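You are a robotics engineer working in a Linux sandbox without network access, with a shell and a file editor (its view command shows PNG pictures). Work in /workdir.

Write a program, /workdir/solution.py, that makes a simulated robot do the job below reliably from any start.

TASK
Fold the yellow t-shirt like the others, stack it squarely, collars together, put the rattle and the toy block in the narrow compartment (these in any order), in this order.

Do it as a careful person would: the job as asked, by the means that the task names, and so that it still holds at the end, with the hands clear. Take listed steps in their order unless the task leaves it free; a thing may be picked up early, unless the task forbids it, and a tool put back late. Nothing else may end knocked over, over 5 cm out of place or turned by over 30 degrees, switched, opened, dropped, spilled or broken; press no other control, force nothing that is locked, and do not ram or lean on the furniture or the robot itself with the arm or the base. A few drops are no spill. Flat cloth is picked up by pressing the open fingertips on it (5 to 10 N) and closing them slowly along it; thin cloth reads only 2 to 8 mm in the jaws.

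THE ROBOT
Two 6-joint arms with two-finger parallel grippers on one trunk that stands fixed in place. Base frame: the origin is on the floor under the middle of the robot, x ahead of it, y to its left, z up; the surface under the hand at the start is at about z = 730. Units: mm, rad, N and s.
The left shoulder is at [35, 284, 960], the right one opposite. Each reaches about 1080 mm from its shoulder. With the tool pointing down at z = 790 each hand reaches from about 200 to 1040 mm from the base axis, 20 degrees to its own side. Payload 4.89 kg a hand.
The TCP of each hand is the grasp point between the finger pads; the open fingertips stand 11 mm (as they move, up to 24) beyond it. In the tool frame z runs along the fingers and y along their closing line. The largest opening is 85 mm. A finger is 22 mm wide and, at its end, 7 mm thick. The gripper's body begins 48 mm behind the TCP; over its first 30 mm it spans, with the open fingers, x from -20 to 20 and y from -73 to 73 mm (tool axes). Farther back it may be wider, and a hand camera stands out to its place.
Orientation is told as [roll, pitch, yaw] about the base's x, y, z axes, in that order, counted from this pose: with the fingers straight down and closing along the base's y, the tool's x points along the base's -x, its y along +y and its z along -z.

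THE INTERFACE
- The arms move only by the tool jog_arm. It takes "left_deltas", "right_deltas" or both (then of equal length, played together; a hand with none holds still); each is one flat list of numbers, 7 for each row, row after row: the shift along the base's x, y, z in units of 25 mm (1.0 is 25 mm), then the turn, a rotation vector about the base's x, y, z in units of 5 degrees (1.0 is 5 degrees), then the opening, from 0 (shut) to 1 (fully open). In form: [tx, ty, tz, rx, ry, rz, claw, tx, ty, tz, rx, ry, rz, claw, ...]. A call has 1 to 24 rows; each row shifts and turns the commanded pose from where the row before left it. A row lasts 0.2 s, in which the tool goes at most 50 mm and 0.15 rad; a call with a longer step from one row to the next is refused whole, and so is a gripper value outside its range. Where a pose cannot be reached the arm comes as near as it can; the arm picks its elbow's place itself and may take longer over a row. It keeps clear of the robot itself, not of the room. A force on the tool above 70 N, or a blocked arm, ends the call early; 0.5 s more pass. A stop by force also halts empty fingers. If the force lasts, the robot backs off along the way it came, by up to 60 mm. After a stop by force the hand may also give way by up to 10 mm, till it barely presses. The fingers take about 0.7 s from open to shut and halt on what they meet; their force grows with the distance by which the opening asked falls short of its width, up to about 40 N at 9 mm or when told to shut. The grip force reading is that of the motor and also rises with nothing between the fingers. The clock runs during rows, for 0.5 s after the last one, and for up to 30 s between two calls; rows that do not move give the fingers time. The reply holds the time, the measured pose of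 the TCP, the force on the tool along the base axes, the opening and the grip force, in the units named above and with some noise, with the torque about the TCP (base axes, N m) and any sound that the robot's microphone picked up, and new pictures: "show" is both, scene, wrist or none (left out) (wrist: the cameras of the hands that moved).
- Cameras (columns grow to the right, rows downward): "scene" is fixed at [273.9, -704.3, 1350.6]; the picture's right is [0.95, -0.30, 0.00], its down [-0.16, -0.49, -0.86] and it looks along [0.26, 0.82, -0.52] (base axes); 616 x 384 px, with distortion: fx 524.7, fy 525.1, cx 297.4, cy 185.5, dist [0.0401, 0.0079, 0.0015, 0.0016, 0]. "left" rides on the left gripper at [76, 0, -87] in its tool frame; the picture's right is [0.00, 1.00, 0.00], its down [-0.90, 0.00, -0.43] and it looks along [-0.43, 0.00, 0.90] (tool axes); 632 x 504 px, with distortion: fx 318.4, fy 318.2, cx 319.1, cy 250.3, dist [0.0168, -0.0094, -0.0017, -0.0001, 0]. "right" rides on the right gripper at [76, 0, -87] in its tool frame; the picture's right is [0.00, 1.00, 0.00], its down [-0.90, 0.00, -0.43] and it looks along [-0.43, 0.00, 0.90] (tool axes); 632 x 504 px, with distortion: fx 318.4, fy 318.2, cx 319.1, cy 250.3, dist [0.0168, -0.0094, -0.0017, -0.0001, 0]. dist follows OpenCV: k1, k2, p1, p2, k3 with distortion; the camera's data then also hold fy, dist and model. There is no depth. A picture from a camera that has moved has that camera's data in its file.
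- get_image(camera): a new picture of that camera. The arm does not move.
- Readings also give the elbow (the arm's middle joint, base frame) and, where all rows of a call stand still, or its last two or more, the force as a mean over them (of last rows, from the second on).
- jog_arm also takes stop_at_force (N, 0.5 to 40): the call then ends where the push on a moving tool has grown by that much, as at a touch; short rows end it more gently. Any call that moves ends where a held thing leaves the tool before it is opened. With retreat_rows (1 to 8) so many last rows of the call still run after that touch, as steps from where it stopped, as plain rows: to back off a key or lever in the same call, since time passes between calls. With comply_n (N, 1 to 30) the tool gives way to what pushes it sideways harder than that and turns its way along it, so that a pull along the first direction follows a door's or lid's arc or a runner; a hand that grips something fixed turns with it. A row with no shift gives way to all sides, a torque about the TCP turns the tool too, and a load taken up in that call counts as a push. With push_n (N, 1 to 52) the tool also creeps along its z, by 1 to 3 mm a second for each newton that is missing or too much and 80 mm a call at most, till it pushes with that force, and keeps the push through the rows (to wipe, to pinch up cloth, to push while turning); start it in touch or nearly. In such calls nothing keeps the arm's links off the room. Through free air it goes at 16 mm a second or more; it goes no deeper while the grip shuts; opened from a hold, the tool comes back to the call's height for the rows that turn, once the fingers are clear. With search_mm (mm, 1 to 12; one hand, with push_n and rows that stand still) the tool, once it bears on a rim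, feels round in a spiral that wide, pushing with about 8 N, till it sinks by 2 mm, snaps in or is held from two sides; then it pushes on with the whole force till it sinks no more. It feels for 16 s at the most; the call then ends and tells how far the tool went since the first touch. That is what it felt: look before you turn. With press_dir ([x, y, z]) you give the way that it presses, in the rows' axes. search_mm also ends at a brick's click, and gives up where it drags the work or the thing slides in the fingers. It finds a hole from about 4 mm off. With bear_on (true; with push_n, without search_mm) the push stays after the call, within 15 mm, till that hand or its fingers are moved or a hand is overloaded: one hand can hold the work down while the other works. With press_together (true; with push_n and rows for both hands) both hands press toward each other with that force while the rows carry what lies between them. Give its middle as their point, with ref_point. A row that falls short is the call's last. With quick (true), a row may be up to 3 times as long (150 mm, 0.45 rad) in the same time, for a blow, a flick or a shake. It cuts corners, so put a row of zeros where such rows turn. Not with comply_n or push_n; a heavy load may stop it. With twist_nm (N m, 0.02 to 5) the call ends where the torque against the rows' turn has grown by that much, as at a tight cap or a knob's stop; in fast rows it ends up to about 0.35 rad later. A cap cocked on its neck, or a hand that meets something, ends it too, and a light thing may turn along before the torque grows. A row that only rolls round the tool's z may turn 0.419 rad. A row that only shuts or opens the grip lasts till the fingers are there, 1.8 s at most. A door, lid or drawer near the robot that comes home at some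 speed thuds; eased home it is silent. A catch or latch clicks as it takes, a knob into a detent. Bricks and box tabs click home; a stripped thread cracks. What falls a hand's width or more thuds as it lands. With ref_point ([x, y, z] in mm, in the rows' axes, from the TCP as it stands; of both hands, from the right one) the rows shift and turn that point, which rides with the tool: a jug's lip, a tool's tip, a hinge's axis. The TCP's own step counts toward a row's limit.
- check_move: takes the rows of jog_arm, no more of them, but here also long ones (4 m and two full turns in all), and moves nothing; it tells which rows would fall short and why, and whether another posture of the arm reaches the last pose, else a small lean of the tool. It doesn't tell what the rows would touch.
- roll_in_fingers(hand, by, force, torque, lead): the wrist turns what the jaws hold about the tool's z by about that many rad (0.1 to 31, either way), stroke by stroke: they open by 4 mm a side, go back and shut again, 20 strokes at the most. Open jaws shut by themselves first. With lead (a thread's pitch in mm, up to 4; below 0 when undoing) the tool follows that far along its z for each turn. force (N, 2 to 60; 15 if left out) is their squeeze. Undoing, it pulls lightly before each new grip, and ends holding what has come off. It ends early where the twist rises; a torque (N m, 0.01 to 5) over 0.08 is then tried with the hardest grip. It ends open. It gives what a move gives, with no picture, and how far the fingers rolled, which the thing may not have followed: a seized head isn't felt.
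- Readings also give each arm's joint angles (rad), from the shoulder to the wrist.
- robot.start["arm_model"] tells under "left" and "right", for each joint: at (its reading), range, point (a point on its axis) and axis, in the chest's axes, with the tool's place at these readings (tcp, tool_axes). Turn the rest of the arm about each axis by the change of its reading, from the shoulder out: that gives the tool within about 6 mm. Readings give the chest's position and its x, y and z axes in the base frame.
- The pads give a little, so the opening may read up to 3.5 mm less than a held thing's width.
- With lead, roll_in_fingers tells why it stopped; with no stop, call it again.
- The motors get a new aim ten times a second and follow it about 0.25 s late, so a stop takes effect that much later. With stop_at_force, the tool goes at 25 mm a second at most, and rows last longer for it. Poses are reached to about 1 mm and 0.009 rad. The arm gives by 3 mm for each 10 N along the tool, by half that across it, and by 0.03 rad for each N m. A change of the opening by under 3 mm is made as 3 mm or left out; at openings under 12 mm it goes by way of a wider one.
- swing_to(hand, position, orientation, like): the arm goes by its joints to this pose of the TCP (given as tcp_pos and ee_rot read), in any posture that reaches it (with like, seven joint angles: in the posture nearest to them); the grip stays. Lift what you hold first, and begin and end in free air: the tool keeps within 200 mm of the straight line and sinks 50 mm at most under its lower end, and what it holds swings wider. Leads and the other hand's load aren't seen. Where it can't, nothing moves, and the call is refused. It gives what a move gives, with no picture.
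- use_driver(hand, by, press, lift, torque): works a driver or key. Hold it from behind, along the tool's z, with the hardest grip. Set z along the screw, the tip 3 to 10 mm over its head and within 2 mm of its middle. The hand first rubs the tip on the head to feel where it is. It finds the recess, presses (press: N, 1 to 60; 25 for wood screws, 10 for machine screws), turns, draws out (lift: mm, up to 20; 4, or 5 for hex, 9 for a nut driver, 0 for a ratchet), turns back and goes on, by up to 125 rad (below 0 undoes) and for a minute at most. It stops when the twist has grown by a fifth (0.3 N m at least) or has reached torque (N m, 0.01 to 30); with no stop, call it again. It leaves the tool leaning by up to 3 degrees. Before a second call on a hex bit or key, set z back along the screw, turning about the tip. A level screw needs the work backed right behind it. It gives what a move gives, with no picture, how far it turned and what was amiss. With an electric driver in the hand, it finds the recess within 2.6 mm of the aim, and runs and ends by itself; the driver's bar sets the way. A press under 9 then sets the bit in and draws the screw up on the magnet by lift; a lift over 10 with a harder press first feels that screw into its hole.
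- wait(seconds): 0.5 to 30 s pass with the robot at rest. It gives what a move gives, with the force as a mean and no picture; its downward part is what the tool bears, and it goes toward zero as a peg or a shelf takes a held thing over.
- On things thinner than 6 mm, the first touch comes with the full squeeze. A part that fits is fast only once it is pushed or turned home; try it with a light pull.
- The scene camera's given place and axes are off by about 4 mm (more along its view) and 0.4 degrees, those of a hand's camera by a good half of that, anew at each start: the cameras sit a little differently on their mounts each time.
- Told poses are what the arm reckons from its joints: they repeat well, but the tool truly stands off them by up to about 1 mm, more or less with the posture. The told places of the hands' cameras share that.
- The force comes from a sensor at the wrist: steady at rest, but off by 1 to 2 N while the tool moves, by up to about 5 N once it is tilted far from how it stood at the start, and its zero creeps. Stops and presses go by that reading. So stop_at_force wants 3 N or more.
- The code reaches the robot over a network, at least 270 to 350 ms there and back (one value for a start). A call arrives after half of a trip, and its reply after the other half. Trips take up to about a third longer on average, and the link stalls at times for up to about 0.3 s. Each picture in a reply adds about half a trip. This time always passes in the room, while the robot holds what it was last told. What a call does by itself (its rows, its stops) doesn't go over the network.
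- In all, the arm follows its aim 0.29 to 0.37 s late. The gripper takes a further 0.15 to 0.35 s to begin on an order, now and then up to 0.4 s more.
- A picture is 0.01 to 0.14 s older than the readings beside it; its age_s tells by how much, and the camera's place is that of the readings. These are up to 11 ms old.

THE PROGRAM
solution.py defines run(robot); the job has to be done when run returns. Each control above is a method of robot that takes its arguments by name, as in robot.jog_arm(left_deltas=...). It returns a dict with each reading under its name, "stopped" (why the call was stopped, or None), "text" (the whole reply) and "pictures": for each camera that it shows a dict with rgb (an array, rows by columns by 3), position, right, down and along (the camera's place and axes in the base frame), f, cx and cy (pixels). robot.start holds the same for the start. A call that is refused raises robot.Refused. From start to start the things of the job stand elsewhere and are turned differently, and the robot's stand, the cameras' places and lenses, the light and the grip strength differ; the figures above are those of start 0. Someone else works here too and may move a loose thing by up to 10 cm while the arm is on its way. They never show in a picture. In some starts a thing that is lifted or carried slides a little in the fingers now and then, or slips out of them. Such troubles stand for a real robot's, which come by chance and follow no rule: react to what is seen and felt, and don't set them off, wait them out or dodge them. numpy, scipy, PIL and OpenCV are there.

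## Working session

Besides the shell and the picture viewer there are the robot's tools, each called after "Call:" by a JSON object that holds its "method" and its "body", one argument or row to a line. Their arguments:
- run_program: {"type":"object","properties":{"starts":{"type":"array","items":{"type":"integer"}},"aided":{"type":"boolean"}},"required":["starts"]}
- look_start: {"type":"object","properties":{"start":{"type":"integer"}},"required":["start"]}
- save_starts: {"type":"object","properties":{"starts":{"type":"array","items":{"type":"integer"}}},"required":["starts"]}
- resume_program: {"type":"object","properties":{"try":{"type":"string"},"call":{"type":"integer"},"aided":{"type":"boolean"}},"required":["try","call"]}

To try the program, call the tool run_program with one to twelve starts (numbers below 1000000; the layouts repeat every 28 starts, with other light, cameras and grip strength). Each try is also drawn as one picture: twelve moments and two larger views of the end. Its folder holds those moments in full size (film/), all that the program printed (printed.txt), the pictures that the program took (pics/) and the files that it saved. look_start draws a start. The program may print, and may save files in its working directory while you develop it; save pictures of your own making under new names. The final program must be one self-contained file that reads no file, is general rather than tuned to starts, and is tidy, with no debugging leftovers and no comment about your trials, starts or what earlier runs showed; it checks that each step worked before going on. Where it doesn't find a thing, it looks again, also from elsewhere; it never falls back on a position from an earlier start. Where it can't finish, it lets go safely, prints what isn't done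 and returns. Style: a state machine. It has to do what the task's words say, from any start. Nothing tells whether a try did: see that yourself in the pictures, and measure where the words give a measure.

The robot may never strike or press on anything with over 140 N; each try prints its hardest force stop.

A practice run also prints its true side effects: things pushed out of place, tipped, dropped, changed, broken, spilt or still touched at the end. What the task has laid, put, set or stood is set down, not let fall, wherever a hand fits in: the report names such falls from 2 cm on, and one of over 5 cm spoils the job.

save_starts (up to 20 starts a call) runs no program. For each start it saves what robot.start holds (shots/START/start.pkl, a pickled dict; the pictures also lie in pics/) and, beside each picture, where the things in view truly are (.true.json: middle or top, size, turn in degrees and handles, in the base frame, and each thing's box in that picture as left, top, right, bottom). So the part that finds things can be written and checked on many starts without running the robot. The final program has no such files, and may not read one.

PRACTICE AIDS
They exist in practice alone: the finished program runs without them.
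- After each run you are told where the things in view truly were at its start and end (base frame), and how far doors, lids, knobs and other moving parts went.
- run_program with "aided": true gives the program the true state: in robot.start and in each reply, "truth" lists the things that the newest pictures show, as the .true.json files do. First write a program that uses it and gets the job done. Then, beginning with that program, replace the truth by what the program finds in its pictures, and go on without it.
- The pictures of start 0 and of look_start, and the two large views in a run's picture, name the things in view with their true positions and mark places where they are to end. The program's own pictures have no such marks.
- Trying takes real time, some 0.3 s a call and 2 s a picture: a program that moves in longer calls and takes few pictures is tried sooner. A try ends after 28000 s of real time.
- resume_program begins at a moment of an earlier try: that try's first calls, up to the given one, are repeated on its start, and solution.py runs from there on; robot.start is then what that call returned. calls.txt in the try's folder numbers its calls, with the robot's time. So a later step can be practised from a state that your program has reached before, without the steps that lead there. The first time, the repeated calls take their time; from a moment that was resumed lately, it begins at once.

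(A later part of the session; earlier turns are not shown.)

View /workdir/tmp/m1.png

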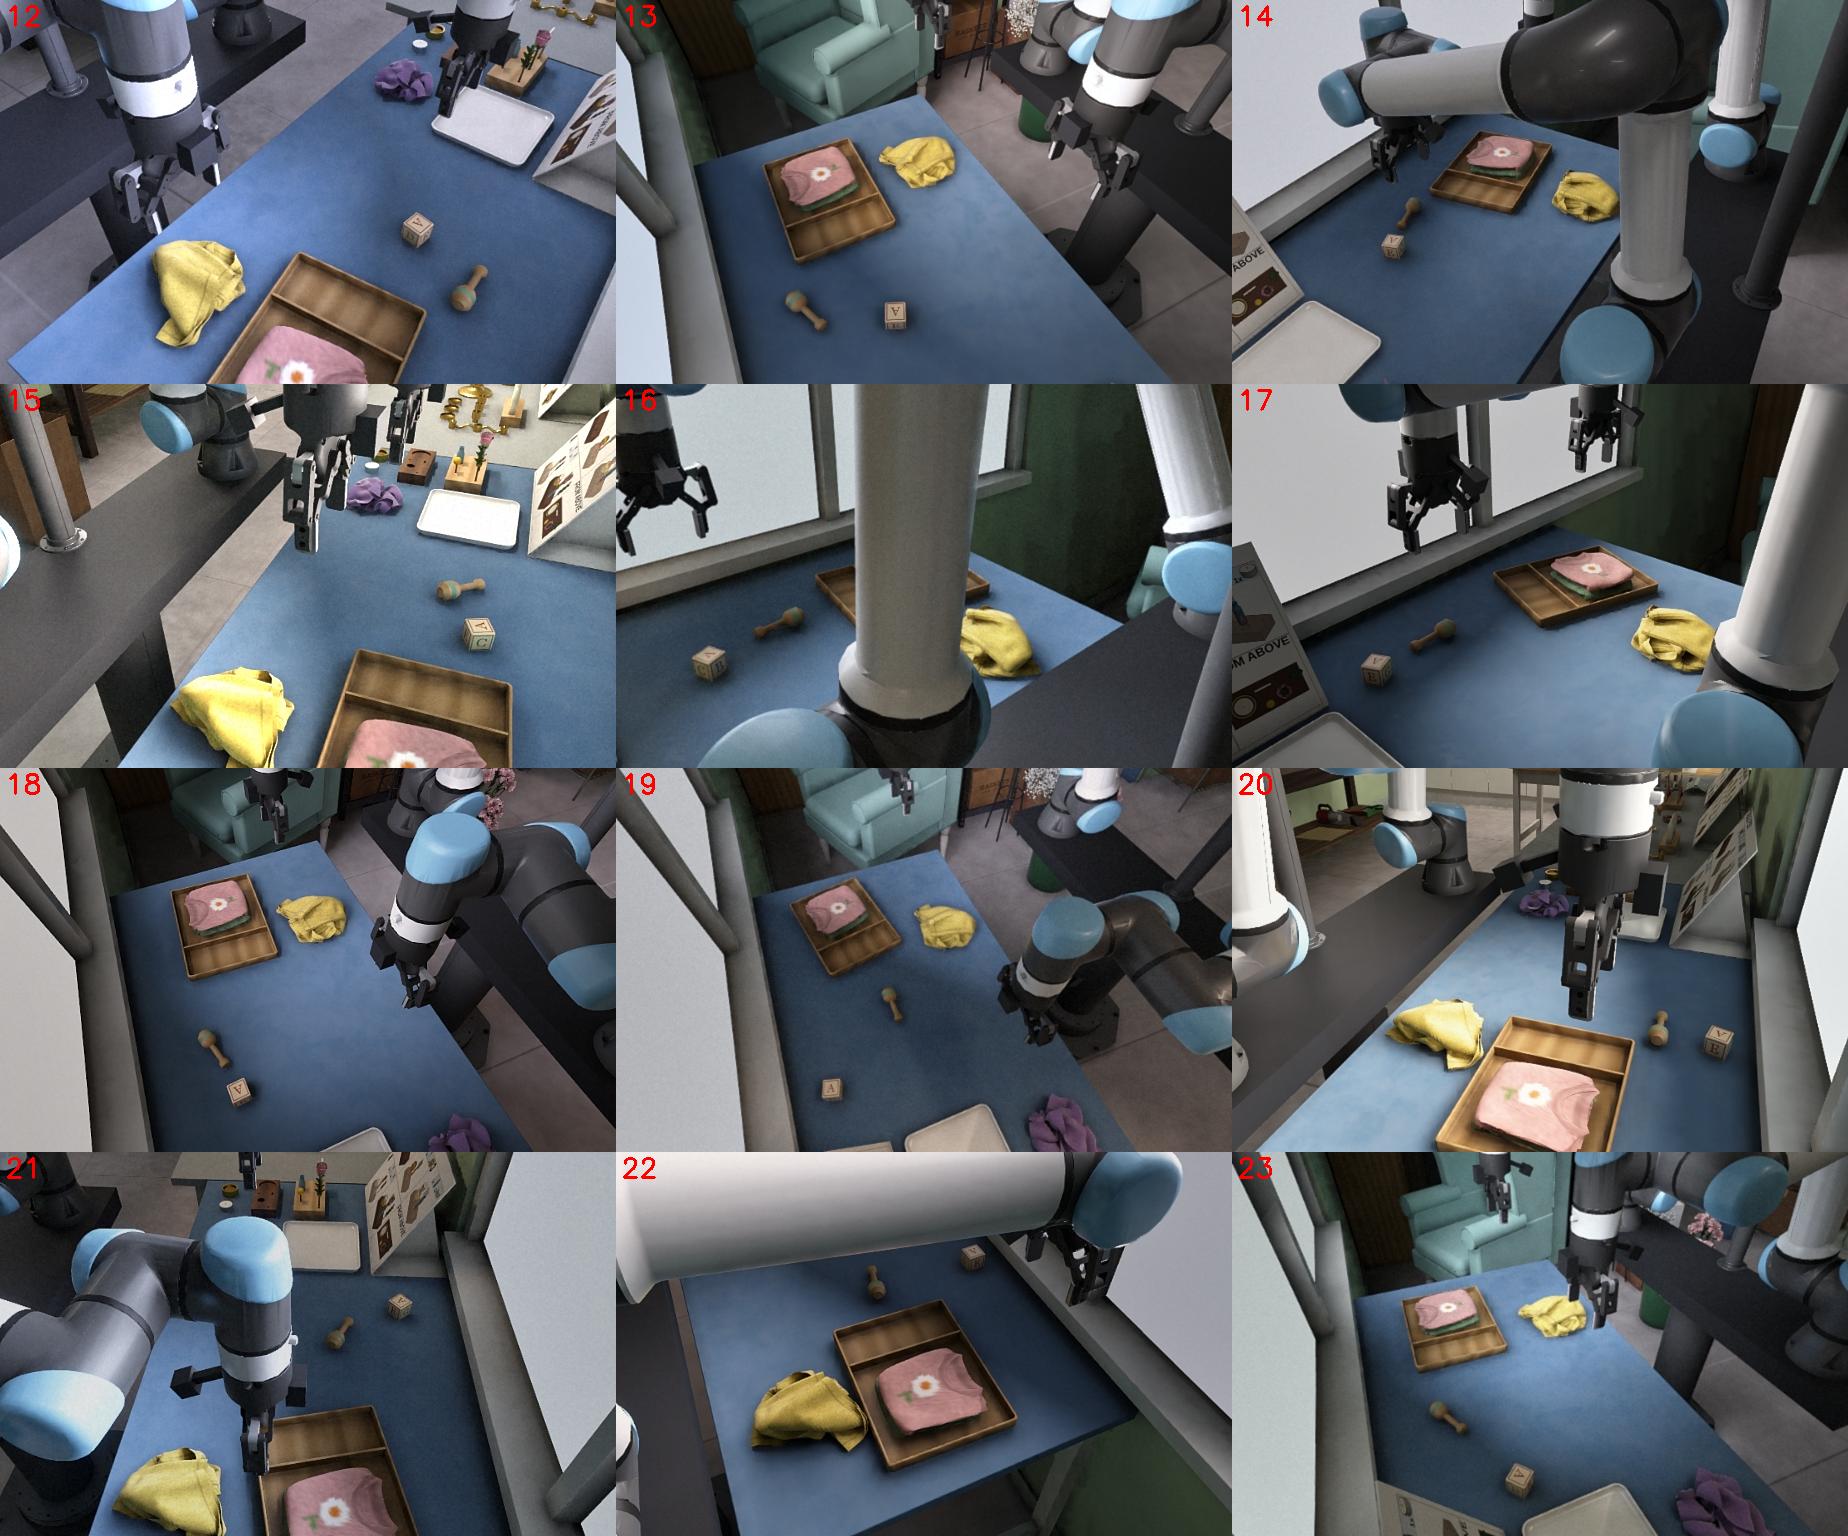

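```bash
cd /workdir; cat > tools/xlib.py <<'E'
import math, time, pickle, os
import numpy as np, cv2
from scipy.spatial.transform import Rotation as Rot
HANDS=('left','right')
R0=np.diag([-1.,1.,-1.])
def rpy(r,p,y): return Rot.from_euler('xyz',[r,p,y])
def D(a): return math.radians(a)
class X:
    def __init__(s,robot):
        s.r=robot; s.last=robot.start; s.n=0
        s.grip={h:(1.0 if robot.start[h+'_gripper_width']>80 else (0.0 if robot.start[h+'_gripper_width']<15 else robot.start[h+'_gripper_width']/85)) for h in HANDS}
    def pos(s,h): return np.array(s.last[h+'_tcp_pos'],float)
    def rot(s,h): return rpy(*s.last[h+'_ee_rot'])
    def log(s,tag=''):
        l=s.last
        print(tag,'t=%.1f'%l['clock'],*['%s p%s r%s F%s w%.1f g%.1f'%(h[0],l[h+'_tcp_pos'],l[h+'_ee_rot'],l[h+'_contact_force'],l[h+'_gripper_width'],l[h+'_gripper_force']) for h in HANDS],l['stopped'] or '','[%.0fs]'%(time.time()-T0),flush=True)
        for t in l.get('truth',[]) or []:
            if t['name']=='baby t-shirt' and l.get('pictures'): print('    ',{k:v for k,v in t.items() if k not in('name','box')})
    def path(s,paths,step=45,turn=0.14,show=None,tag='',hold=0,**kw):
        """paths: hand -> list of (pos,rot,grip) way points, equal length"""
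        hs=list(paths); cur={h:(s.pos(h),s.rot(h)) for h in hs}; rows={h:[] for h in hs}
        for k in range(len(paths[hs[0]])):
            n=1; seg={}
            for h in hs:
                p,r,g=(list(paths[h][k])+[None,None])[:3]
                p=cur[h][0] if p is None else np.array(p,float); r=cur[h][1] if r is None else r
                if g is not None: s.grip[h]=g
                dp=p-cur[h][0]; dr=(r*cur[h][1].inv()).as_rotvec()
                seg[h]=(dp,dr); cur[h]=(p,r)
                n=max(n,math.ceil(np.linalg.norm(dp)/step),math.ceil(np.linalg.norm(dr)/turn))
            for h in hs:
                rows[h]+=[list(seg[h][0]/n/25)+list(seg[h][1]/n/D(5))+[s.grip[h]]]*n
        for h in hs: rows[h]+=[[0]*6+[s.grip[h]]]*hold
        N=len(rows[hs[0]])
        for i in range(0,N,24):
            a={h+'_deltas':[float(v) for r in rows[h][i:i+24] for v in r] for h in hs}
            if show and i+24>=N: a['show']=show
            s.last=s.r.jog_arm(**a,**kw)
            if s.last['stopped']: break
        s.log(tag); 
        if show: s.keep(tag)
        return s.last
    def go(s,left=None,right=None,**kw):
        return s.path({h:[v] for h,v in (('left',left),('right',right)) if v is not None},**kw)
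    def rows(s,tag='',**kw):
        s.last=s.r.jog_arm(**kw); s.log(tag)
        if kw.get('show'): s.keep(tag)
        return s.last
    def keep(s,tag):
        pass
    def pic(s,c,tag=''):
        r=s.r.get_image(camera=c); 
        if 'left_tcp_pos' in r: s.last=r
        s.log('pic '+c+' '+tag)
        return r['pictures'][c]
T0=time.time()
E
cat > tools/mk.sh <<'E'
#!/bin/bash
# usage: mk.sh < body   -> solution.py = xlib + body
cat /workdir/tools/xlib.py - > /workdir/solution.py
python3 -m py_compile /workdir/solution.py
E
chmod +x tools/mk.sh
tools/mk.sh <<'E'
def run(robot):
    x=X(robot)
    print(os.getcwd(), os.cpu_count())
    tr={t['name']:t for t in robot.start['truth']}
    c=np.array(tr['baby t-shirt']['centre'])
    x.go(right=([c[0]+30,c[1],900],rpy(0,D(20),0)),show='both',tag='a')
    print(x.last['text'])
    x.go(right=([c[0]+30,c[1],830],rpy(0,D(20),0)),show='wrist',tag='b')
    x.go(right=([c[0],c[1]-80,830],rpy(0,0,D(90))),show='wrist',tag='c')
    x.go(right=([c[0],c[1]+60,850],rpy(0,0,D(-90))),show='wrist',tag='d')
    x.go(right=([700,-240,860],rpy(0,D(20),0)),show='wrist',tag='e')
    x.go(right=([600,-100,1200],rpy(0,D(20),0)),left=([550,350,1200],rpy(0,D(20),0)),show='both',tag='f')
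    x.pic('left')
    print(x.last.keys())
E
```

```text
(no output)
```

Call:
{"method": "run_program", "body": {
  "starts": [0],
  "aided": true
}}

```text
start 0: the program ran to its end; ended at 15 s after 7 calls; force stops 0; side effects: none; picture: runs/003_start0/film.png
truly, at the start (base frame, mm): baby t-shirt middle [420.0, -149.0, 753.0], its own corners (two of the hem, then the upper outer ends) [[459.0, -86.0, 765.0], [486.0, -236.0, 732.0], [328.0, -180.0, 731.0], [439.0, -70.0, 757.0]], the middle of its top edge [454.0, -76.0, 732.0], 25% lying open; rattle middle [728.0, 197.0, 748.0], turned 7.0 degrees; narrow compartment top [717.0, -88.0, 735.0], turned -98.0 degrees; toy block middle [597.0, 210.0, 750.0], turned 83.0 degrees; folded baby t-shirt middle [696.0, -248.0, 765.0], turned -97.0 degrees; folded baby t-shirt middle [693.0, -250.0, 745.0], turned -100.0 degrees; gift tray middle [701.0, -196.0, 743.0], turned -98.0 degrees; square plate middle [650.0, 490.0, 738.0], turned -90.0 degrees
truly, at the end (base frame, mm): baby t-shirt middle [420.0, -149.0, 753.0], its own corners (two of the hem, then the upper outer ends) [[459.0, -86.0, 765.0], [486.0, -236.0, 732.0], [328.0, -180.0, 731.0], [439.0, -70.0, 757.0]], the middle of its top edge [454.0, -76.0, 732.0], 25% lying open; rattle middle [728.0, 197.0, 748.0], turned 7.0 degrees; narrow compartment top [717.0, -88.0, 735.0], turned -98.0 degrees; toy block middle [597.0, 210.0, 750.0], turned 83.0 degrees; gift tray middle [701.0, -196.0, 743.0], turned -98.0 degrees; folded baby t-shirt middle [693.0, -250.0, 745.0], turned -100.0 degrees; folded baby t-shirt middle [696.0, -248.0, 765.0], turned -97.0 degrees; square plate middle [650.0, 490.0, 738.0],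 turned -90.0 degrees
[0.4, 0.6, -0.2] w85.1 g0.0 r p[420.7, -145.6, 842.2] r[0.005, 0.005, -2.873] F[0.2, -0.1, -0.1] w85.1 g0.1  [12s]
     {'centre': [420.0, -149.0, 753.0], 'corners': [[481.0, -241.0, 738.0], [477.0, -84.0, 732.0], [356.0, -85.0, 738.0], [321.0, -191.0, 733.0]], 'top_z': 800.0, 'own_corners': [[459.0, -86.0, 765.0], [486.0, -236.0, 732.0], [328.0, -180.0, 731.0], [439.0, -70.0, 757.0]], 'lies_open': 0.25, 'neck': [454.0, -76.0, 732.0]}
e t=12.8 l p[627.3, 180.1, 1050.8] r[-0.002, -0.002, 0.0] F[0.6, 0.7, -0.2] w85.1 g0.1 r p[420.7, -145.6, 842.2] r[0.005, 0.004, -2.871] F[-0.1, -0.1, 0.4] w85.1 g0.0  [13s]
     {'centre': [420.0, -149.0, 753.0], 'corners': [[481.0, -241.0, 738.0], [477.0, -84.0, 732.0], [356.0, -85.0, 738.0], [321.0, -191.0, 733.0]], 'top_z': 800.0, 'own_corners': [[459.0, -86.0, 765.0], [486.0, -236.0, 732.0], [328.0, -180.0, 731.0], [439.0, -70.0, 757.0]], 'lies_open': 0.25, 'neck': [454.0, -76.0, 732.0]}
f t=14.0 l p[623.2, 188.1, 1058.4] r[-0.005, 0.014, 0.0] F[0.2, 0.4, -0.2] w85.1 g0.1 r p[420.4, -143.5, 843.3] r[0.005, 0.005, -2.862] F[0.4, -0.5, 0.0] w85.1 g0.0  [16s]
     {'centre': [420.0, -149.0, 753.0], 'corners': [[481.0, -241.0, 738.0], [477.0, -84.0, 732.0], [356.0, -85.0, 738.0], [321.0, -191.0, 733.0]], 'top_z': 800.0, 'own_corners': [[459.0, -86.0, 765.0], [486.0, -236.0, 732.0], [328.0, -180.0, 731.0], [439.0, -70.0, 757.0]], 'lies_open': 0.25, 'neck': [454.0, -76.0, 732.0]}
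pic left  t=14.0 l p[623.2, 188.1, 1058.4] r[-0.005, 0.014, 0.0] F[0.2, 0.4, -0.2] w85.1 g0.1 r p[420.4, -143.5, 843.3] r[0.005, 0.005, -2.862] F[0.4, -0.5, 0.0] w85.1 g0.0  [18s]
     {'centre': [420.0, -149.0, 753.0], 'corners': [[481.0, -241.0, 738.0], [477.0, -84.0, 732.0], [356.0, -85.0, 738.0], [321.0, -191.0, 733.0]], 'top_z': 800.0, 'own_corners': [[459.0, -86.0, 765.0], [486.0, -236.0, 732.0], [328.0, -180.0, 731.0], [439.0, -70.0, 757.0]], 'lies_open': 0.25, 'neck': [454.0, -76.0, 732.0]}
dict_keys(['stopped', 'text', 'clock', 'left_tcp_pos', 'left_ee_rot', 'left_contact_force', 'left_ft_torque', 'left_gripper_width', 'left_gripper_force', 'left_joint angles', 'left_elbow', 'right_tcp_pos', 'right_ee_rot', 'right_contact_force', 'right_ft_torque', 'right_gripper_width', 'right_gripper_force', 'right_joint angles', 'right_elbow', 'right hand out of reach, approached as far as the arm can', "left joints allow a turn about the tool's z of", "right joints allow a turn about the tool's z of", 'chest position', 'chest axes', 'truth', 'pictures'])
```

```bash
cd /workdir; ls -R runs/003_start0 | head -60; cut -c1-400 runs/003_start0/printed.txt | grep -v "'centre'"; cut -c1-200 runs/003_start0/calls.txt
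```

```text
runs/003_start0:
calls.txt
film
film.png
pics
printed.txt
solution.py

runs/003_start0/film:
00_0s.png
01_0s.png
02_2s.png
03_2s.png
04_8s.png
05_8s.png
06_13s.png
07_13s.png
08_14s.png
09_14s.png
10_15s.png
11_15s.png

runs/003_start0/pics:
000_left.json
000_left.png
000_right.json
000_right.png
000_scene.json
000_scene.png
001_right.json
001_right.png
001_scene.json
001_scene.png
002_right.json
002_right.png
003_right.json
003_right.png
005_right.json
005_right.png
006_right.json
006_right.png
008_left.json
008_left.png
008_right.json
008_right.png
008_scene.json
008_scene.png
009_left.json
009_left.png
/workdir/runs/003_start0 2
a t=2.4 l p[627.2, 180.1, 1050.8] r[-0.002, -0.002, 0.0] F[0.5, 0.1, -0.1] w85.1 g0.0 r p[449.6, -149.5, 899.8] r[0.0, 0.344, -0.002] F[-0.2, -0.6, 1.1] w85.1 g0.2  [3s]
clock: 2.4
left_tcp_pos: [627.2, 180.1, 1050.8]
left_ee_rot: [-0.002, -0.002, 0.0]
left_contact_force: [0.5, 0.1, -0.1]
left_ft_torque: [-0.01, 0.06, 0.0]
left_gripper_width: 85.1
left_gripper_force: 0.0
left_joint angles: [0.18, 0.276, 0.0, 1.491, 1.768, 1.569, 0.18]
left_elbow: [172.9, 391.8, 1369.0]
right_tcp_pos: [449.6, -149.5, 899.8]
right_ee_rot: [0.0, 0.344, -0.002]
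right_contact_force: [-0.2, -0.6, 1.1]
right_ft_torque: [0.07, -0.1, -0.02]
right_gripper_width: 85.1
right_gripper_force: 0.2
right_joint angles: [0.272, 0.244, 0.0, 1.899, 1.81, 1.48, 0.258]
right_elbow: [157.0, -386.0, 1372.0]
right joints allow a turn about the tool's z of: [2.793, -3.316]
chest position: [0.1, 0.1, 960.0]
chest axes: [[1.0, 0.0, 0.0], [0.0, 1.0, 0.0], [0.0, 0.0, 1.0]]
b t=4.0 l p[627.2, 180.1, 1050.9] r[-0.002, -0.002, 0.0] F[0.6, 0.4, 0.1] w85.1 g0.1 r p[450.2, -148.5, 829.6] r[0.003, 0.354, 0.0] F[-0.5, 0.1, 1.3] w85.1 g0.0  [5s]
c t=7.6 l p[627.3, 180.1, 1050.8] r[-0.002, -0.002, 0.0] F[0.2, 0.7, -0.1] w85.1 g0.0 r p[420.8, -228.8, 829.9] r[-0.007, 0.0, 1.574] F[0.4, 0.2, 0.4] w85.1 g0.2  [8s]
d t=11.5 l p[627.3, 180.1, 1050.8] r[-0.002, -0.002, 0.0] F[0.4, 0.6, -0.2] w85.1 g0.0 r p[420.7, -145.6, 842.2] r[0.005, 0.005, -2.873] F[0.2, -0.1, -0.1] w85.1 g0.1  [12s]
e t=12.8 l p[627.3, 180.1, 1050.8] r[-0.002, -0.002, 0.0] F[0.6, 0.7, -0.2] w85.1 g0.1 r p[420.7, -145.6, 842.2] r[0.005, 0.004, -2.871] F[-0.1, -0.1, 0.4] w85.1 g0.0  [13s]
f t=14.0 l p[623.2, 188.1, 1058.4] r[-0.005, 0.014, 0.0] F[0.2, 0.4, -0.2] w85.1 g0.1 r p[420.4, -143.5, 843.3] r[0.005, 0.005, -2.862] F[0.4, -0.5, 0.0] w85.1 g0.0  [16s]
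pic left  t=14.0 l p[623.2, 188.1, 1058.4] r[-0.005, 0.014, 0.0] F[0.2, 0.4, -0.2] w85.1 g0.1 r p[420.4, -143.5, 843.3] r[0.005, 0.005, -2.862] F[0.4, -0.5, 0.0] w85.1 g0.0  [18s]
dict_keys(['stopped', 'text', 'clock', 'left_tcp_pos', 'left_ee_rot', 'left_contact_force', 'left_ft_torque', 'left_gripper_width', 'left_gripper_force', 'left_joint angles', 'left_elbow', 'right_tcp_pos', 'right_ee_rot', 'right_contact_force', 'right_ft_torque', 'right_gripper_width', 'right_gripper_force', 'right_joint angles', 'right_elbow', 'right hand out of reach, approached as far as the ar
1 2.4 s jog_arm
2 4.0 s jog_arm
3 7.6 s jog_arm
4 11.5 s jog_arm
5 12.8 s jog_arm
6 14.0 s jog_arm
7 14.8 s get_image
```

View /workdir/runs/003_start0/film.png

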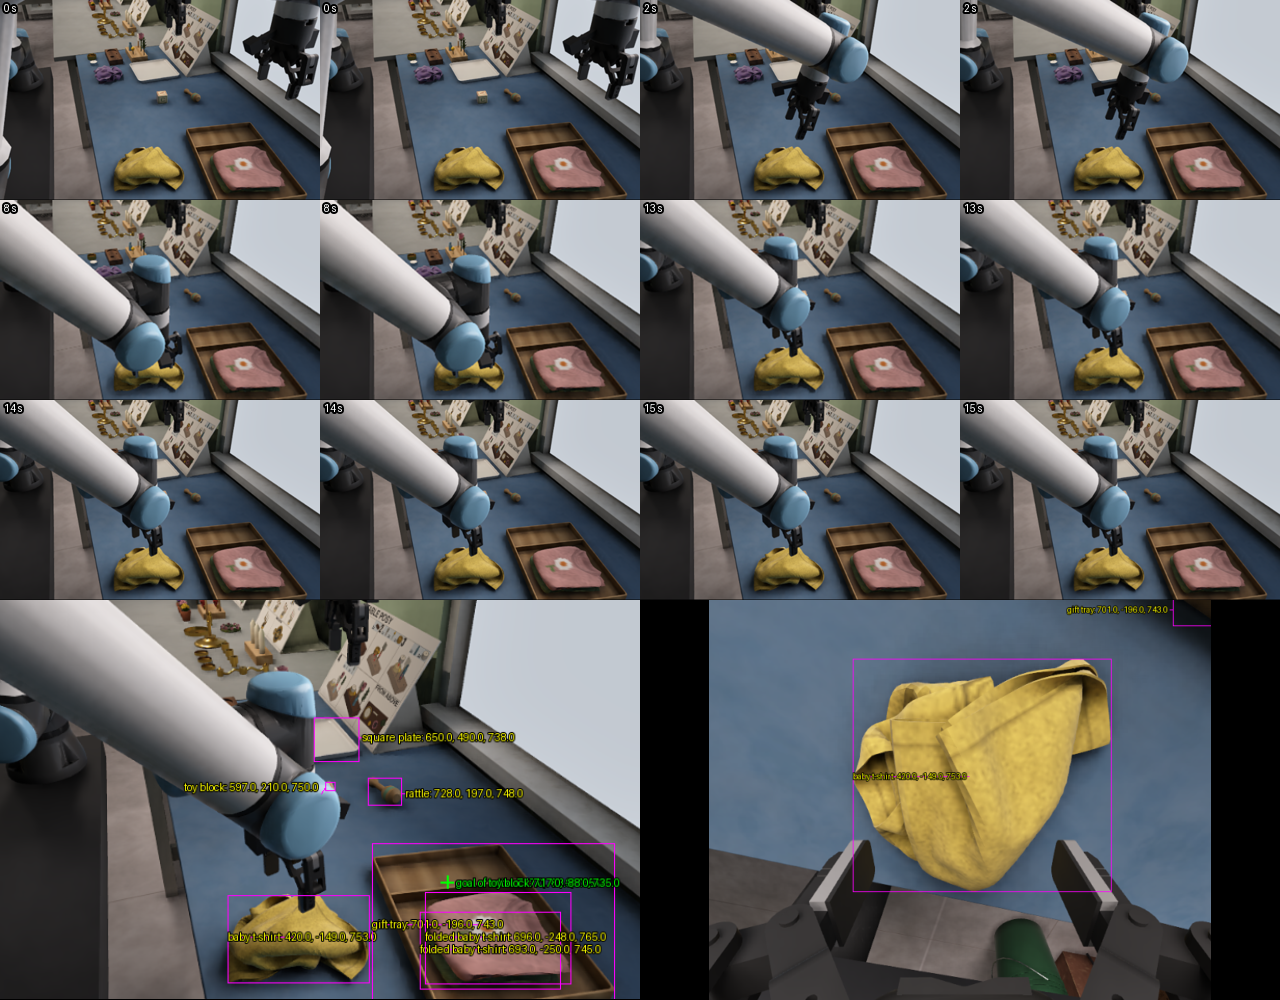

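```bash
cd /workdir; cat > tools/g.py <<'E'
#!/usr/bin/env python3
# grid: g.py out cols scale files...
import sys,cv2,numpy as np,os
out,cols,sc=sys.argv[1],int(sys.argv[2]),float(sys.argv[3])
ims=[]
for f in sys.argv[4:]:
    im=cv2.imread(f)
    if im is None: continue
    im=cv2.resize(im,None,fx=sc,fy=sc,interpolation=cv2.INTER_AREA if sc<1 else cv2.INTER_CUBIC)
    t=os.path.basename(f)[:-4]
    if f.startswith('runs/') and len({a.split('/')[1] for a in sys.argv[4:]})>1: t=f.split('/')[1]+' '+t
    cv2.putText(im,t,(3,14),0,0.45,(0,0,0),3);cv2.putText(im,t,(3,14),0,0.45,(255,255,255),1)
    ims.append(im)
H=max(i.shape[0] for i in ims);W=max(i.shape[1] for i in ims)
ims=[cv2.copyMakeBorder(i,0,H-i.shape[0],0,W-i.shape[1],0) for i in ims]
cols=min(cols,len(ims))
while len(ims)%cols: ims.append(ims[0]*0)
cv2.imwrite(out,np.vstack([np.hstack(ims[i:i+cols]) for i in range(0,len(ims),cols)]))
E
chmod +x tools/g.py; P=runs/003_start0/pics; tools/g.py tmp/a.png 2 1 $P/001_right.png $P/002_right.png $P/003_right.png $P/005_right.png
python3 - <<'E'
import cv2,pickle
d=pickle.load(open('shots/0/start.pkl','rb'))
im=d['pictures']['right']['rgb'][40:290,250:570,::-1]
cv2.imwrite('tmp/b.png',cv2.resize(im,None,fx=3,fy=3,interpolation=cv2.INTER_CUBIC))
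E
```

```text
(no output)
```

View /workdir/tmp/a.png

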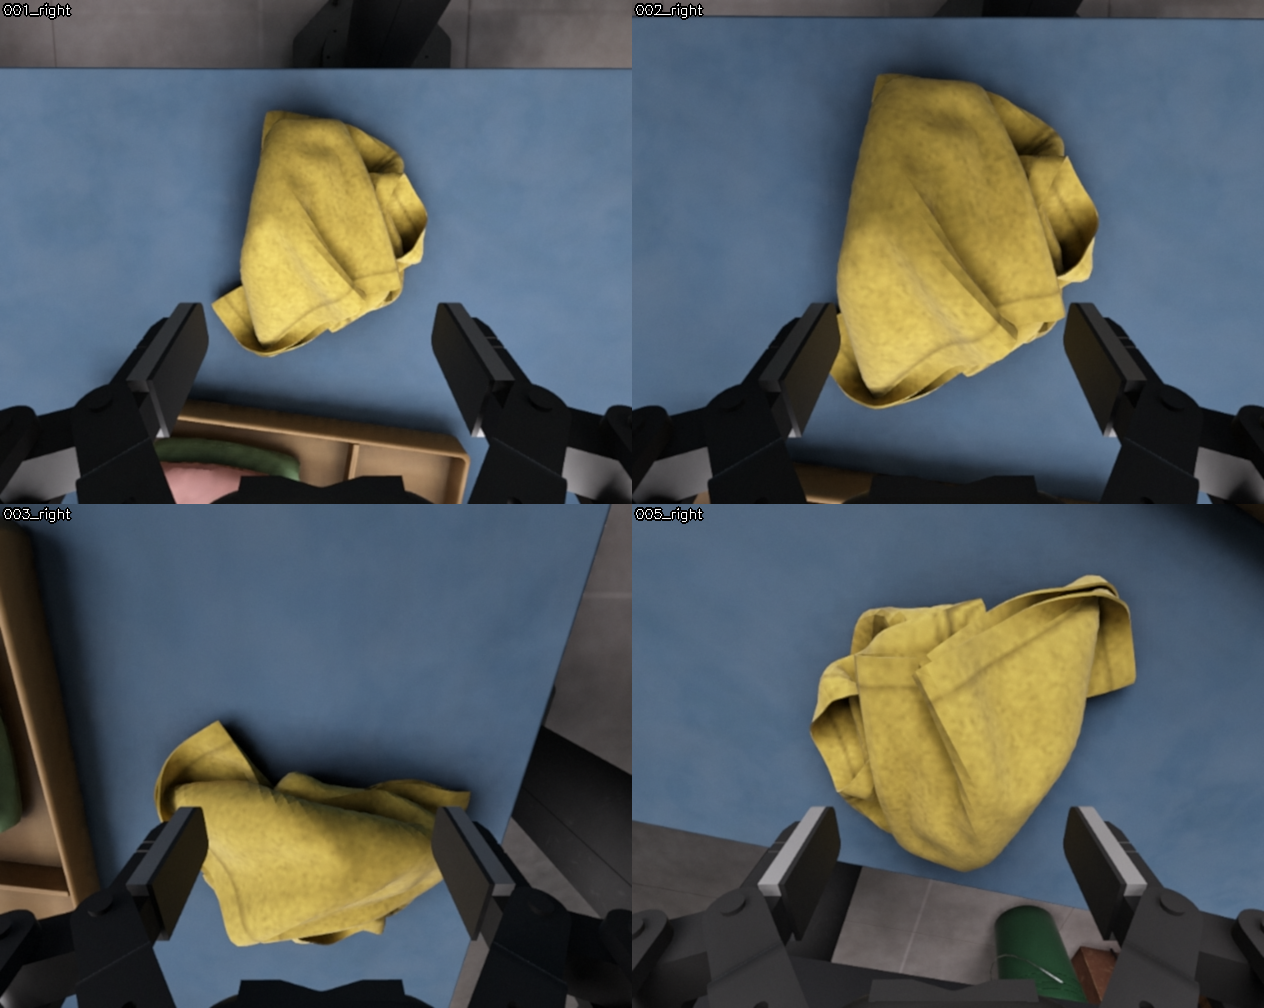

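```bash
cd /workdir; cat > tools/top.py <<'E'
#!/usr/bin/env python3
# top.py out z x0 x1 y0 y1 scale pics...   top view: up = +x, left = +y
import sys,cv2,numpy as np,json,os
def load(f):
    c=json.load(open(f[:-4]+'.json')); c['rgb']=cv2.imread(f)[:,:,::-1].copy()
    for k in('position','right','down','along','dist'): c[k]=np.array(c[k],float)
    return c
def proj(c,P):
    d=P-c['position']; z=d@c['along']; z=np.where(z>1,z,np.nan)
    x=d@c['right']/z;y=d@c['down']/z
    k1,k2,p1,p2,k3=c['dist'];r=x*x+y*y; r=np.where(r<3,r,np.nan)
    s=1+r*(k1+r*(k2+r*k3))
    return np.stack([c['cx']+c['f']*(x*s+2*p1*x*y+p2*(r+2*x*x)),c['cy']+c['fy']*(y*s+p1*(r+2*y*y)+2*p2*x*y)],-1)
def top(c,z,x0,x1,y0,y1,s,grid=True):
    xs=np.arange(x1,x0,-1/s);ys=np.arange(y1,y0,-1/s)
    Y,Xx=np.meshgrid(ys,xs);uv=np.nan_to_num(proj(c,np.stack([Xx,Y,Xx*0+z],-1)),nan=-9).astype(np.float32)
    im=cv2.remap(c['rgb'],uv[...,0],uv[...,1],cv2.INTER_CUBIC)[:,:,::-1].copy()
    if grid:
        for x in range(int(np.ceil(x0/50))*50,int(x1)+1,50):
            for y in range(int(np.ceil(y0/50))*50,int(y1)+1,50):
                cv2.drawMarker(im,(int((y1-y)*s),int((x1-x)*s)),(0,0,255),cv2.MARKER_CROSS,5)
            cv2.putText(im,str(x),(0,int((x1-x)*s)+4),0,0.35,(255,255,255),1)
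        for y in range(int(np.ceil(y0/50))*50,int(y1)+1,50):
            cv2.putText(im,str(y),(int((y1-y)*s)-10,im.shape[0]-4),0,0.35,(255,255,255),1)
    return im
if __name__=='__main__':
    a=sys.argv; v=[float(t) for t in a[2:8]]
    ims=[top(load(f),*v) for f in a[8:]]
    cols=max(1,min(len(ims),1700//ims[0].shape[1]))
    while len(ims)%cols: ims.append(ims[0]*0)
    cv2.imwrite(a[1],np.vstack([np.hstack(ims[i:i+cols]) for i in range(0,len(ims),cols)]))
E
chmod +x tools/top.py; P=runs/003_start0/pics; tools/top.py tmp/a.png 733 250 550 -290 -20 2 $P/001_right.png $P/005_right.png
python3 - <<'E'
import sys;sys.path.insert(0,'tools')
from top import *
import pickle
ims=[]
for s in (0,4,8):
    d=pickle.load(open(f'shots/{s}/start.pkl','rb'))
    t=[t for t in json.load(open(f'shots/{s}/pics/000_right.true.json'))['things'] if t['name']=='gift tray'][0]['centre']
    ims.append(top(d['pictures']['right'],772,t[0]-150,t[0]+150,t[1]-190,t[1]+80,2))
cv2.imwrite('tmp/b.png',np.hstack([i[:590,:530] for i in ims]))
E
```

```text
(no output)
```

View /workdir/tmp/a.png

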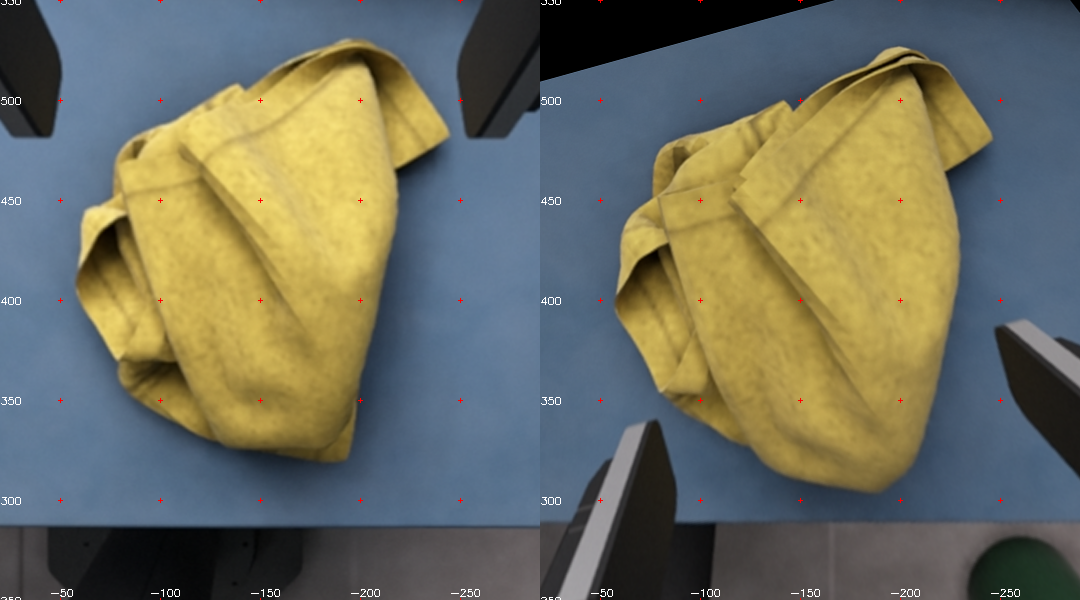

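View /workdir/tmp/b.png

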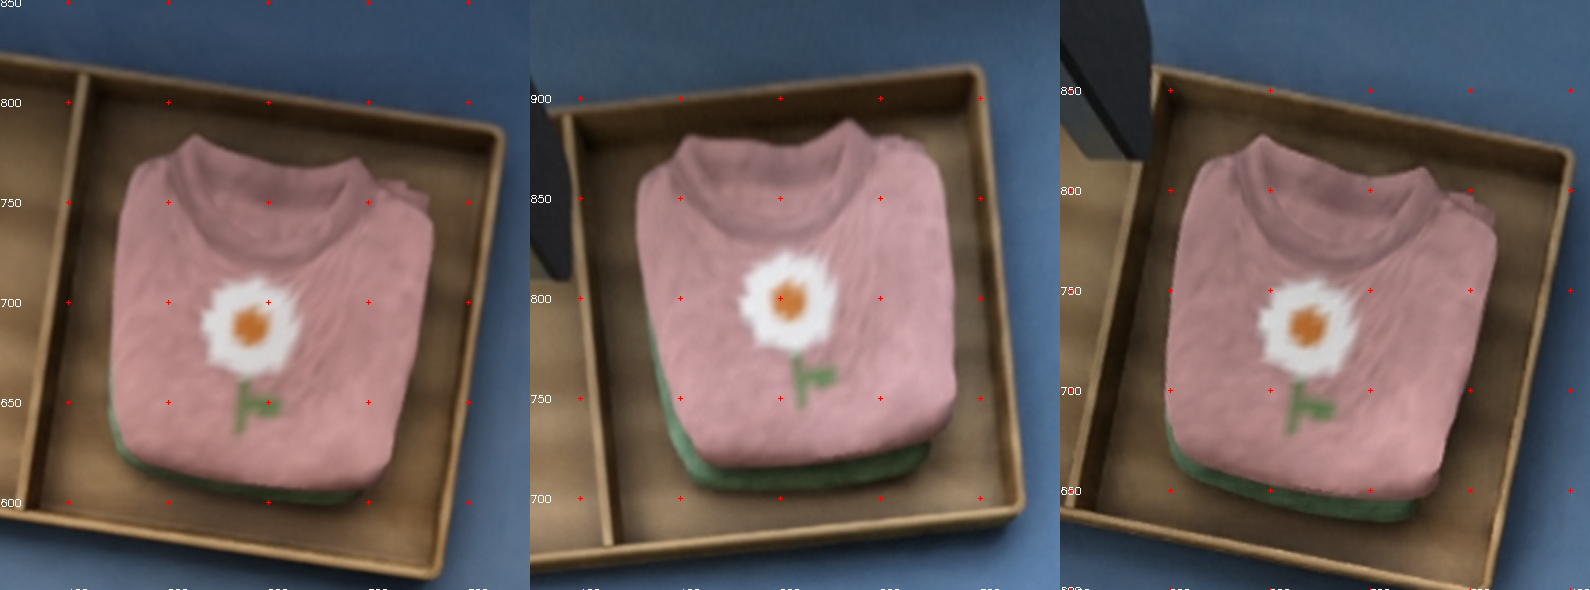

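```bash
cd /workdir; cat >> tools/xlib.py <<'E'
def pinch(x,h,p,r,op=0.4,z0=800,force=6,zlow=735,show=None):
    x.go(**{h:([p[0],p[1],z0],r,op)},tag='above')
    x.go(**{h:([p[0],p[1],zlow],r,op)},stop_at_force=4,tag='touch',show=show)
    n=6
    rows=[[0]*6+[op]]*2+[[0]*6+[op*(1-(i+1)/n)] for i in range(n)]+[[0]*6+[0]]*3
    x.rows(**{h+'_deltas':[float(v) for q in rows for v in q]},push_n=force,tag='close',**({'show':show} if show else {}))
    x.grip[h]=0
E
tools/mk.sh <<'E'
def run(robot):
    x=X(robot)
    x.go(left=([500,300,1000],rpy(0,0,0)))
    r=rpy(0,0,D(-45))
    pinch(x,'right',[486,-231],r,op=0.35,z0=800,show='wrist')
    x.go(right=([486,-231,790],r),show='both',tag='lift')
    x.go(right=([440,-200,900],r),show='both',tag='lift')
    x.go(right=([440,-100,1200],r),left=([440,250,1000],rpy(D(-60),0,0)*rpy(0,0,D(-90))),show='both',tag='lift')
E
```

```text
(no output)
```

Call:
{"method": "run_program", "body": {
  "starts": [0],
  "aided": true
}}

```text
start 0: the program ran to its end; ended at 24 s after 7 calls; force stops 0; side effects: baby tee is still touched; picture: runs/004_start0/film.png
truly, at the start (base frame, mm): baby t-shirt middle [420.0, -149.0, 753.0], its own corners (two of the hem, then the upper outer ends) [[459.0, -86.0, 765.0], [486.0, -236.0, 732.0], [328.0, -180.0, 731.0], [439.0, -70.0, 757.0]], the middle of its top edge [454.0, -76.0, 732.0], 25% lying open; rattle middle [728.0, 197.0, 748.0], turned 7.0 degrees; narrow compartment top [717.0, -88.0, 735.0], turned -98.0 degrees; toy block middle [597.0, 210.0, 750.0], turned 83.0 degrees; folded baby t-shirt middle [696.0, -248.0, 765.0], turned -97.0 degrees; folded baby t-shirt middle [693.0, -250.0, 745.0], turned -100.0 degrees; gift tray middle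 [701.0, -196.0, 743.0], turned -98.0 degrees; square plate middle [650.0, 490.0, 738.0], turned -90.0 degrees
truly, at the end (base frame, mm): baby t-shirt middle [422.0, -94.0, 962.0], its own corners (two of the hem, then the upper outer ends) [[427.0, -149.0, 948.0], [436.0, -100.0, 1175.0], [386.0, -65.0, 927.0], [447.0, -64.0, 781.0]], the middle of its top edge [364.0, -105.0, 849.0], 15% lying open; rattle middle [728.0, 197.0, 748.0], turned 7.0 degrees; narrow compartment top [717.0, -88.0, 735.0], turned -98.0 degrees; toy block middle [597.0, 210.0, 750.0], turned 83.0 degrees; napkin middle [413.0, 498.0, 748.0], its own corners [[439.0, 519.0, 731.0], [476.0, 453.0, 769.0], [411.0, 461.0, 781.0], [396.0, 587.0, 731.0]], 15% lying open; square plate middle [650.0, 490.0, 738.0], turned -90.0 degrees
opped in row 2 (right hand): the force on the tool changed by as much as was asked; the commanded pose now lies on the row's line, as far along as the tool got [11s]
     {'centre': [420.0, -150.0, 753.0], 'corners': [[483.0, -241.0, 738.0], [477.0, -84.0, 732.0], [356.0, -85.0, 739.0], [321.0, -191.0, 733.0]], 'top_z': 799.0, 'own_corners': [[459.0, -87.0, 765.0], [487.0, -236.0, 732.0], [328.0, -180.0, 731.0], [439.0, -70.0, 757.0]], 'lies_open': 0.25, 'neck': [454.0, -76.0, 732.0]}
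close t=16.4 l p[499.5, 299.7, 1000.1] r[-0.002, -0.002, 0.0] F[0.1, 0.2, 0.1] w85.1 g0.1 r p[486.4, -230.9, 756.4] r[-0.003, 0.002, -0.785] F[0.2, 0.6, 6.4] w2.5 g26.8  [47s]
     {'centre': [420.0, -151.0, 752.0], 'corners': [[498.0, -233.0, 731.0], [477.0, -84.0, 732.0], [356.0, -85.0, 739.0], [321.0, -191.0, 733.0]], 'top_z': 798.0, 'own_corners': [[460.0, -87.0, 765.0], [483.0, -230.0, 731.0], [328.0, -180.0, 731.0], [439.0, -71.0, 757.0]], 'lies_open': 0.25, 'neck': [454.0, -76.0, 732.0]}
lift t=17.7 l p[499.7, 299.7, 999.9] r[-0.002, -0.002, 0.0] F[0.6, -0.2, -0.3] w85.1 g0.1 r p[485.0, -231.4, 787.9] r[-0.002, -0.005, -0.785] F[0.1, -0.4, -0.2] w2.5 g27.1  [54s]
     {'centre': [420.0, -152.0, 754.0], 'corners': [[497.0, -236.0, 753.0], [478.0, -84.0, 732.0], [357.0, -85.0, 739.0], [321.0, -191.0, 733.0]], 'top_z': 797.0, 'own_corners': [[460.0, -88.0, 764.0], [482.0, -231.0, 763.0], [328.0, -180.0, 731.0], [439.0, -71.0, 757.0]], 'lies_open': 0.25, 'neck': [454.0, -76.0, 732.0]}
lift t=19.6 l p[499.7, 299.6, 999.9] r[-0.002, -0.002, 0.0] F[0.4, 0.3, -0.2] w85.1 g0.0 r p[440.9, -200.0, 900.5] r[0.004, 0.002, -0.785] F[0.6, 0.1, -0.2] w2.5 g26.7  [63s]
     {'centre': [407.0, -147.0, 770.0], 'corners': [[473.0, -193.0, 854.0], [472.0, -85.0, 735.0], [356.0, -84.0, 737.0], [319.0, -191.0, 732.0]], 'top_z': 889.0, 'own_corners': [[456.0, -91.0, 763.0], [438.0, -199.0, 876.0], [327.0, -179.0, 731.0], [439.0, -72.0, 758.0]], 'lies_open': 0.2, 'neck': [456.0, -80.0, 732.0]}
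lift t=23.6 l p[439.2, 250.9, 1000.0] r[0.016, -1.045, -1.583] F[-1.4, -0.1, -0.6] w85.1 g0.1 r p[439.0, -100.7, 1200.0] r[-0.005, 0.002, -0.785] F[-0.2, -0.2, -0.6] w2.5 g26.6  [84s]
     {'centre': [431.0, -79.0, 963.0], 'corners': [[400.0, -135.0, 950.0], [501.0, -109.0, 931.0], [490.0, -44.0, 922.0], [346.0, -52.0, 838.0]], 'top_z': 1189.0, 'own_corners': [[400.0, -135.0, 950.0], [436.0, -100.0, 1175.0], [426.0, -33.0, 929.0], [480.0, -63.0, 783.0]], 'lies_open': 0.15, 'neck': [389.0, -40.0, 849.0]}
```

```bash
cd /workdir; R=runs/004_start0; grep -v "'centre'" $R/printed.txt | cut -c1-300; ls $R/pics | grep png | tr '\n' ' '; tools/g.py tmp/a.png 3 0.9 $(ls $R/pics/*.png | grep -v 000_)
```

```text
 t=1.8 l p[499.3, 300.1, 1000.1] r[-0.004, -0.005, 0.0] F[0.3, 0.2, 0.0] w85.1 g0.1 r p[684.4, -287.3, 1059.1] r[0.0, 0.0, -0.002] F[0.1, 0.4, 0.1] w85.1 g0.0  [1s]
above t=4.4 l p[499.6, 299.7, 1000.0] r[-0.002, -0.002, 0.0] F[0.5, -0.2, -0.2] w85.1 g0.1 r p[486.2, -231.1, 799.4] r[0.002, 0.0, -0.787] F[-0.1, 0.1, 0.1] w30.0 g0.0  [3s]
touch t=7.5 l p[499.6, 299.8, 1000.0] r[-0.002, -0.002, 0.0] F[0.4, 0.2, 0.1] w85.1 g0.0 r p[486.3, -231.8, 756.1] r[0.003, 0.0, -0.785] F[-0.3, -0.4, 2.9] w30.0 g0.2 stopped in row 2 (right hand): the force on the tool changed by as much as was asked; the commanded pose now lies on the row's line, 
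close t=16.4 l p[499.5, 299.7, 1000.1] r[-0.002, -0.002, 0.0] F[0.1, 0.2, 0.1] w85.1 g0.1 r p[486.4, -230.9, 756.4] r[-0.003, 0.002, -0.785] F[0.2, 0.6, 6.4] w2.5 g26.8  [47s]
lift t=17.7 l p[499.7, 299.7, 999.9] r[-0.002, -0.002, 0.0] F[0.6, -0.2, -0.3] w85.1 g0.1 r p[485.0, -231.4, 787.9] r[-0.002, -0.005, -0.785] F[0.1, -0.4, -0.2] w2.5 g27.1  [54s]
lift t=19.6 l p[499.7, 299.6, 999.9] r[-0.002, -0.002, 0.0] F[0.4, 0.3, -0.2] w85.1 g0.0 r p[440.9, -200.0, 900.5] r[0.004, 0.002, -0.785] F[0.6, 0.1, -0.2] w2.5 g26.7  [63s]
lift t=23.6 l p[439.2, 250.9, 1000.0] r[0.016, -1.045, -1.583] F[-1.4, -0.1, -0.6] w85.1 g0.1 r p[439.0, -100.7, 1200.0] r[-0.005, 0.002, -0.785] F[-0.2, -0.2, -0.6] w2.5 g26.6  [84s]
000_left.png 000_right.png 000_scene.png 003_right.png 005_right.png 007_right.png 007_scene.png 008_right.png 008_scene.png 009_left.png 009_right.png 009_scene.png 
```

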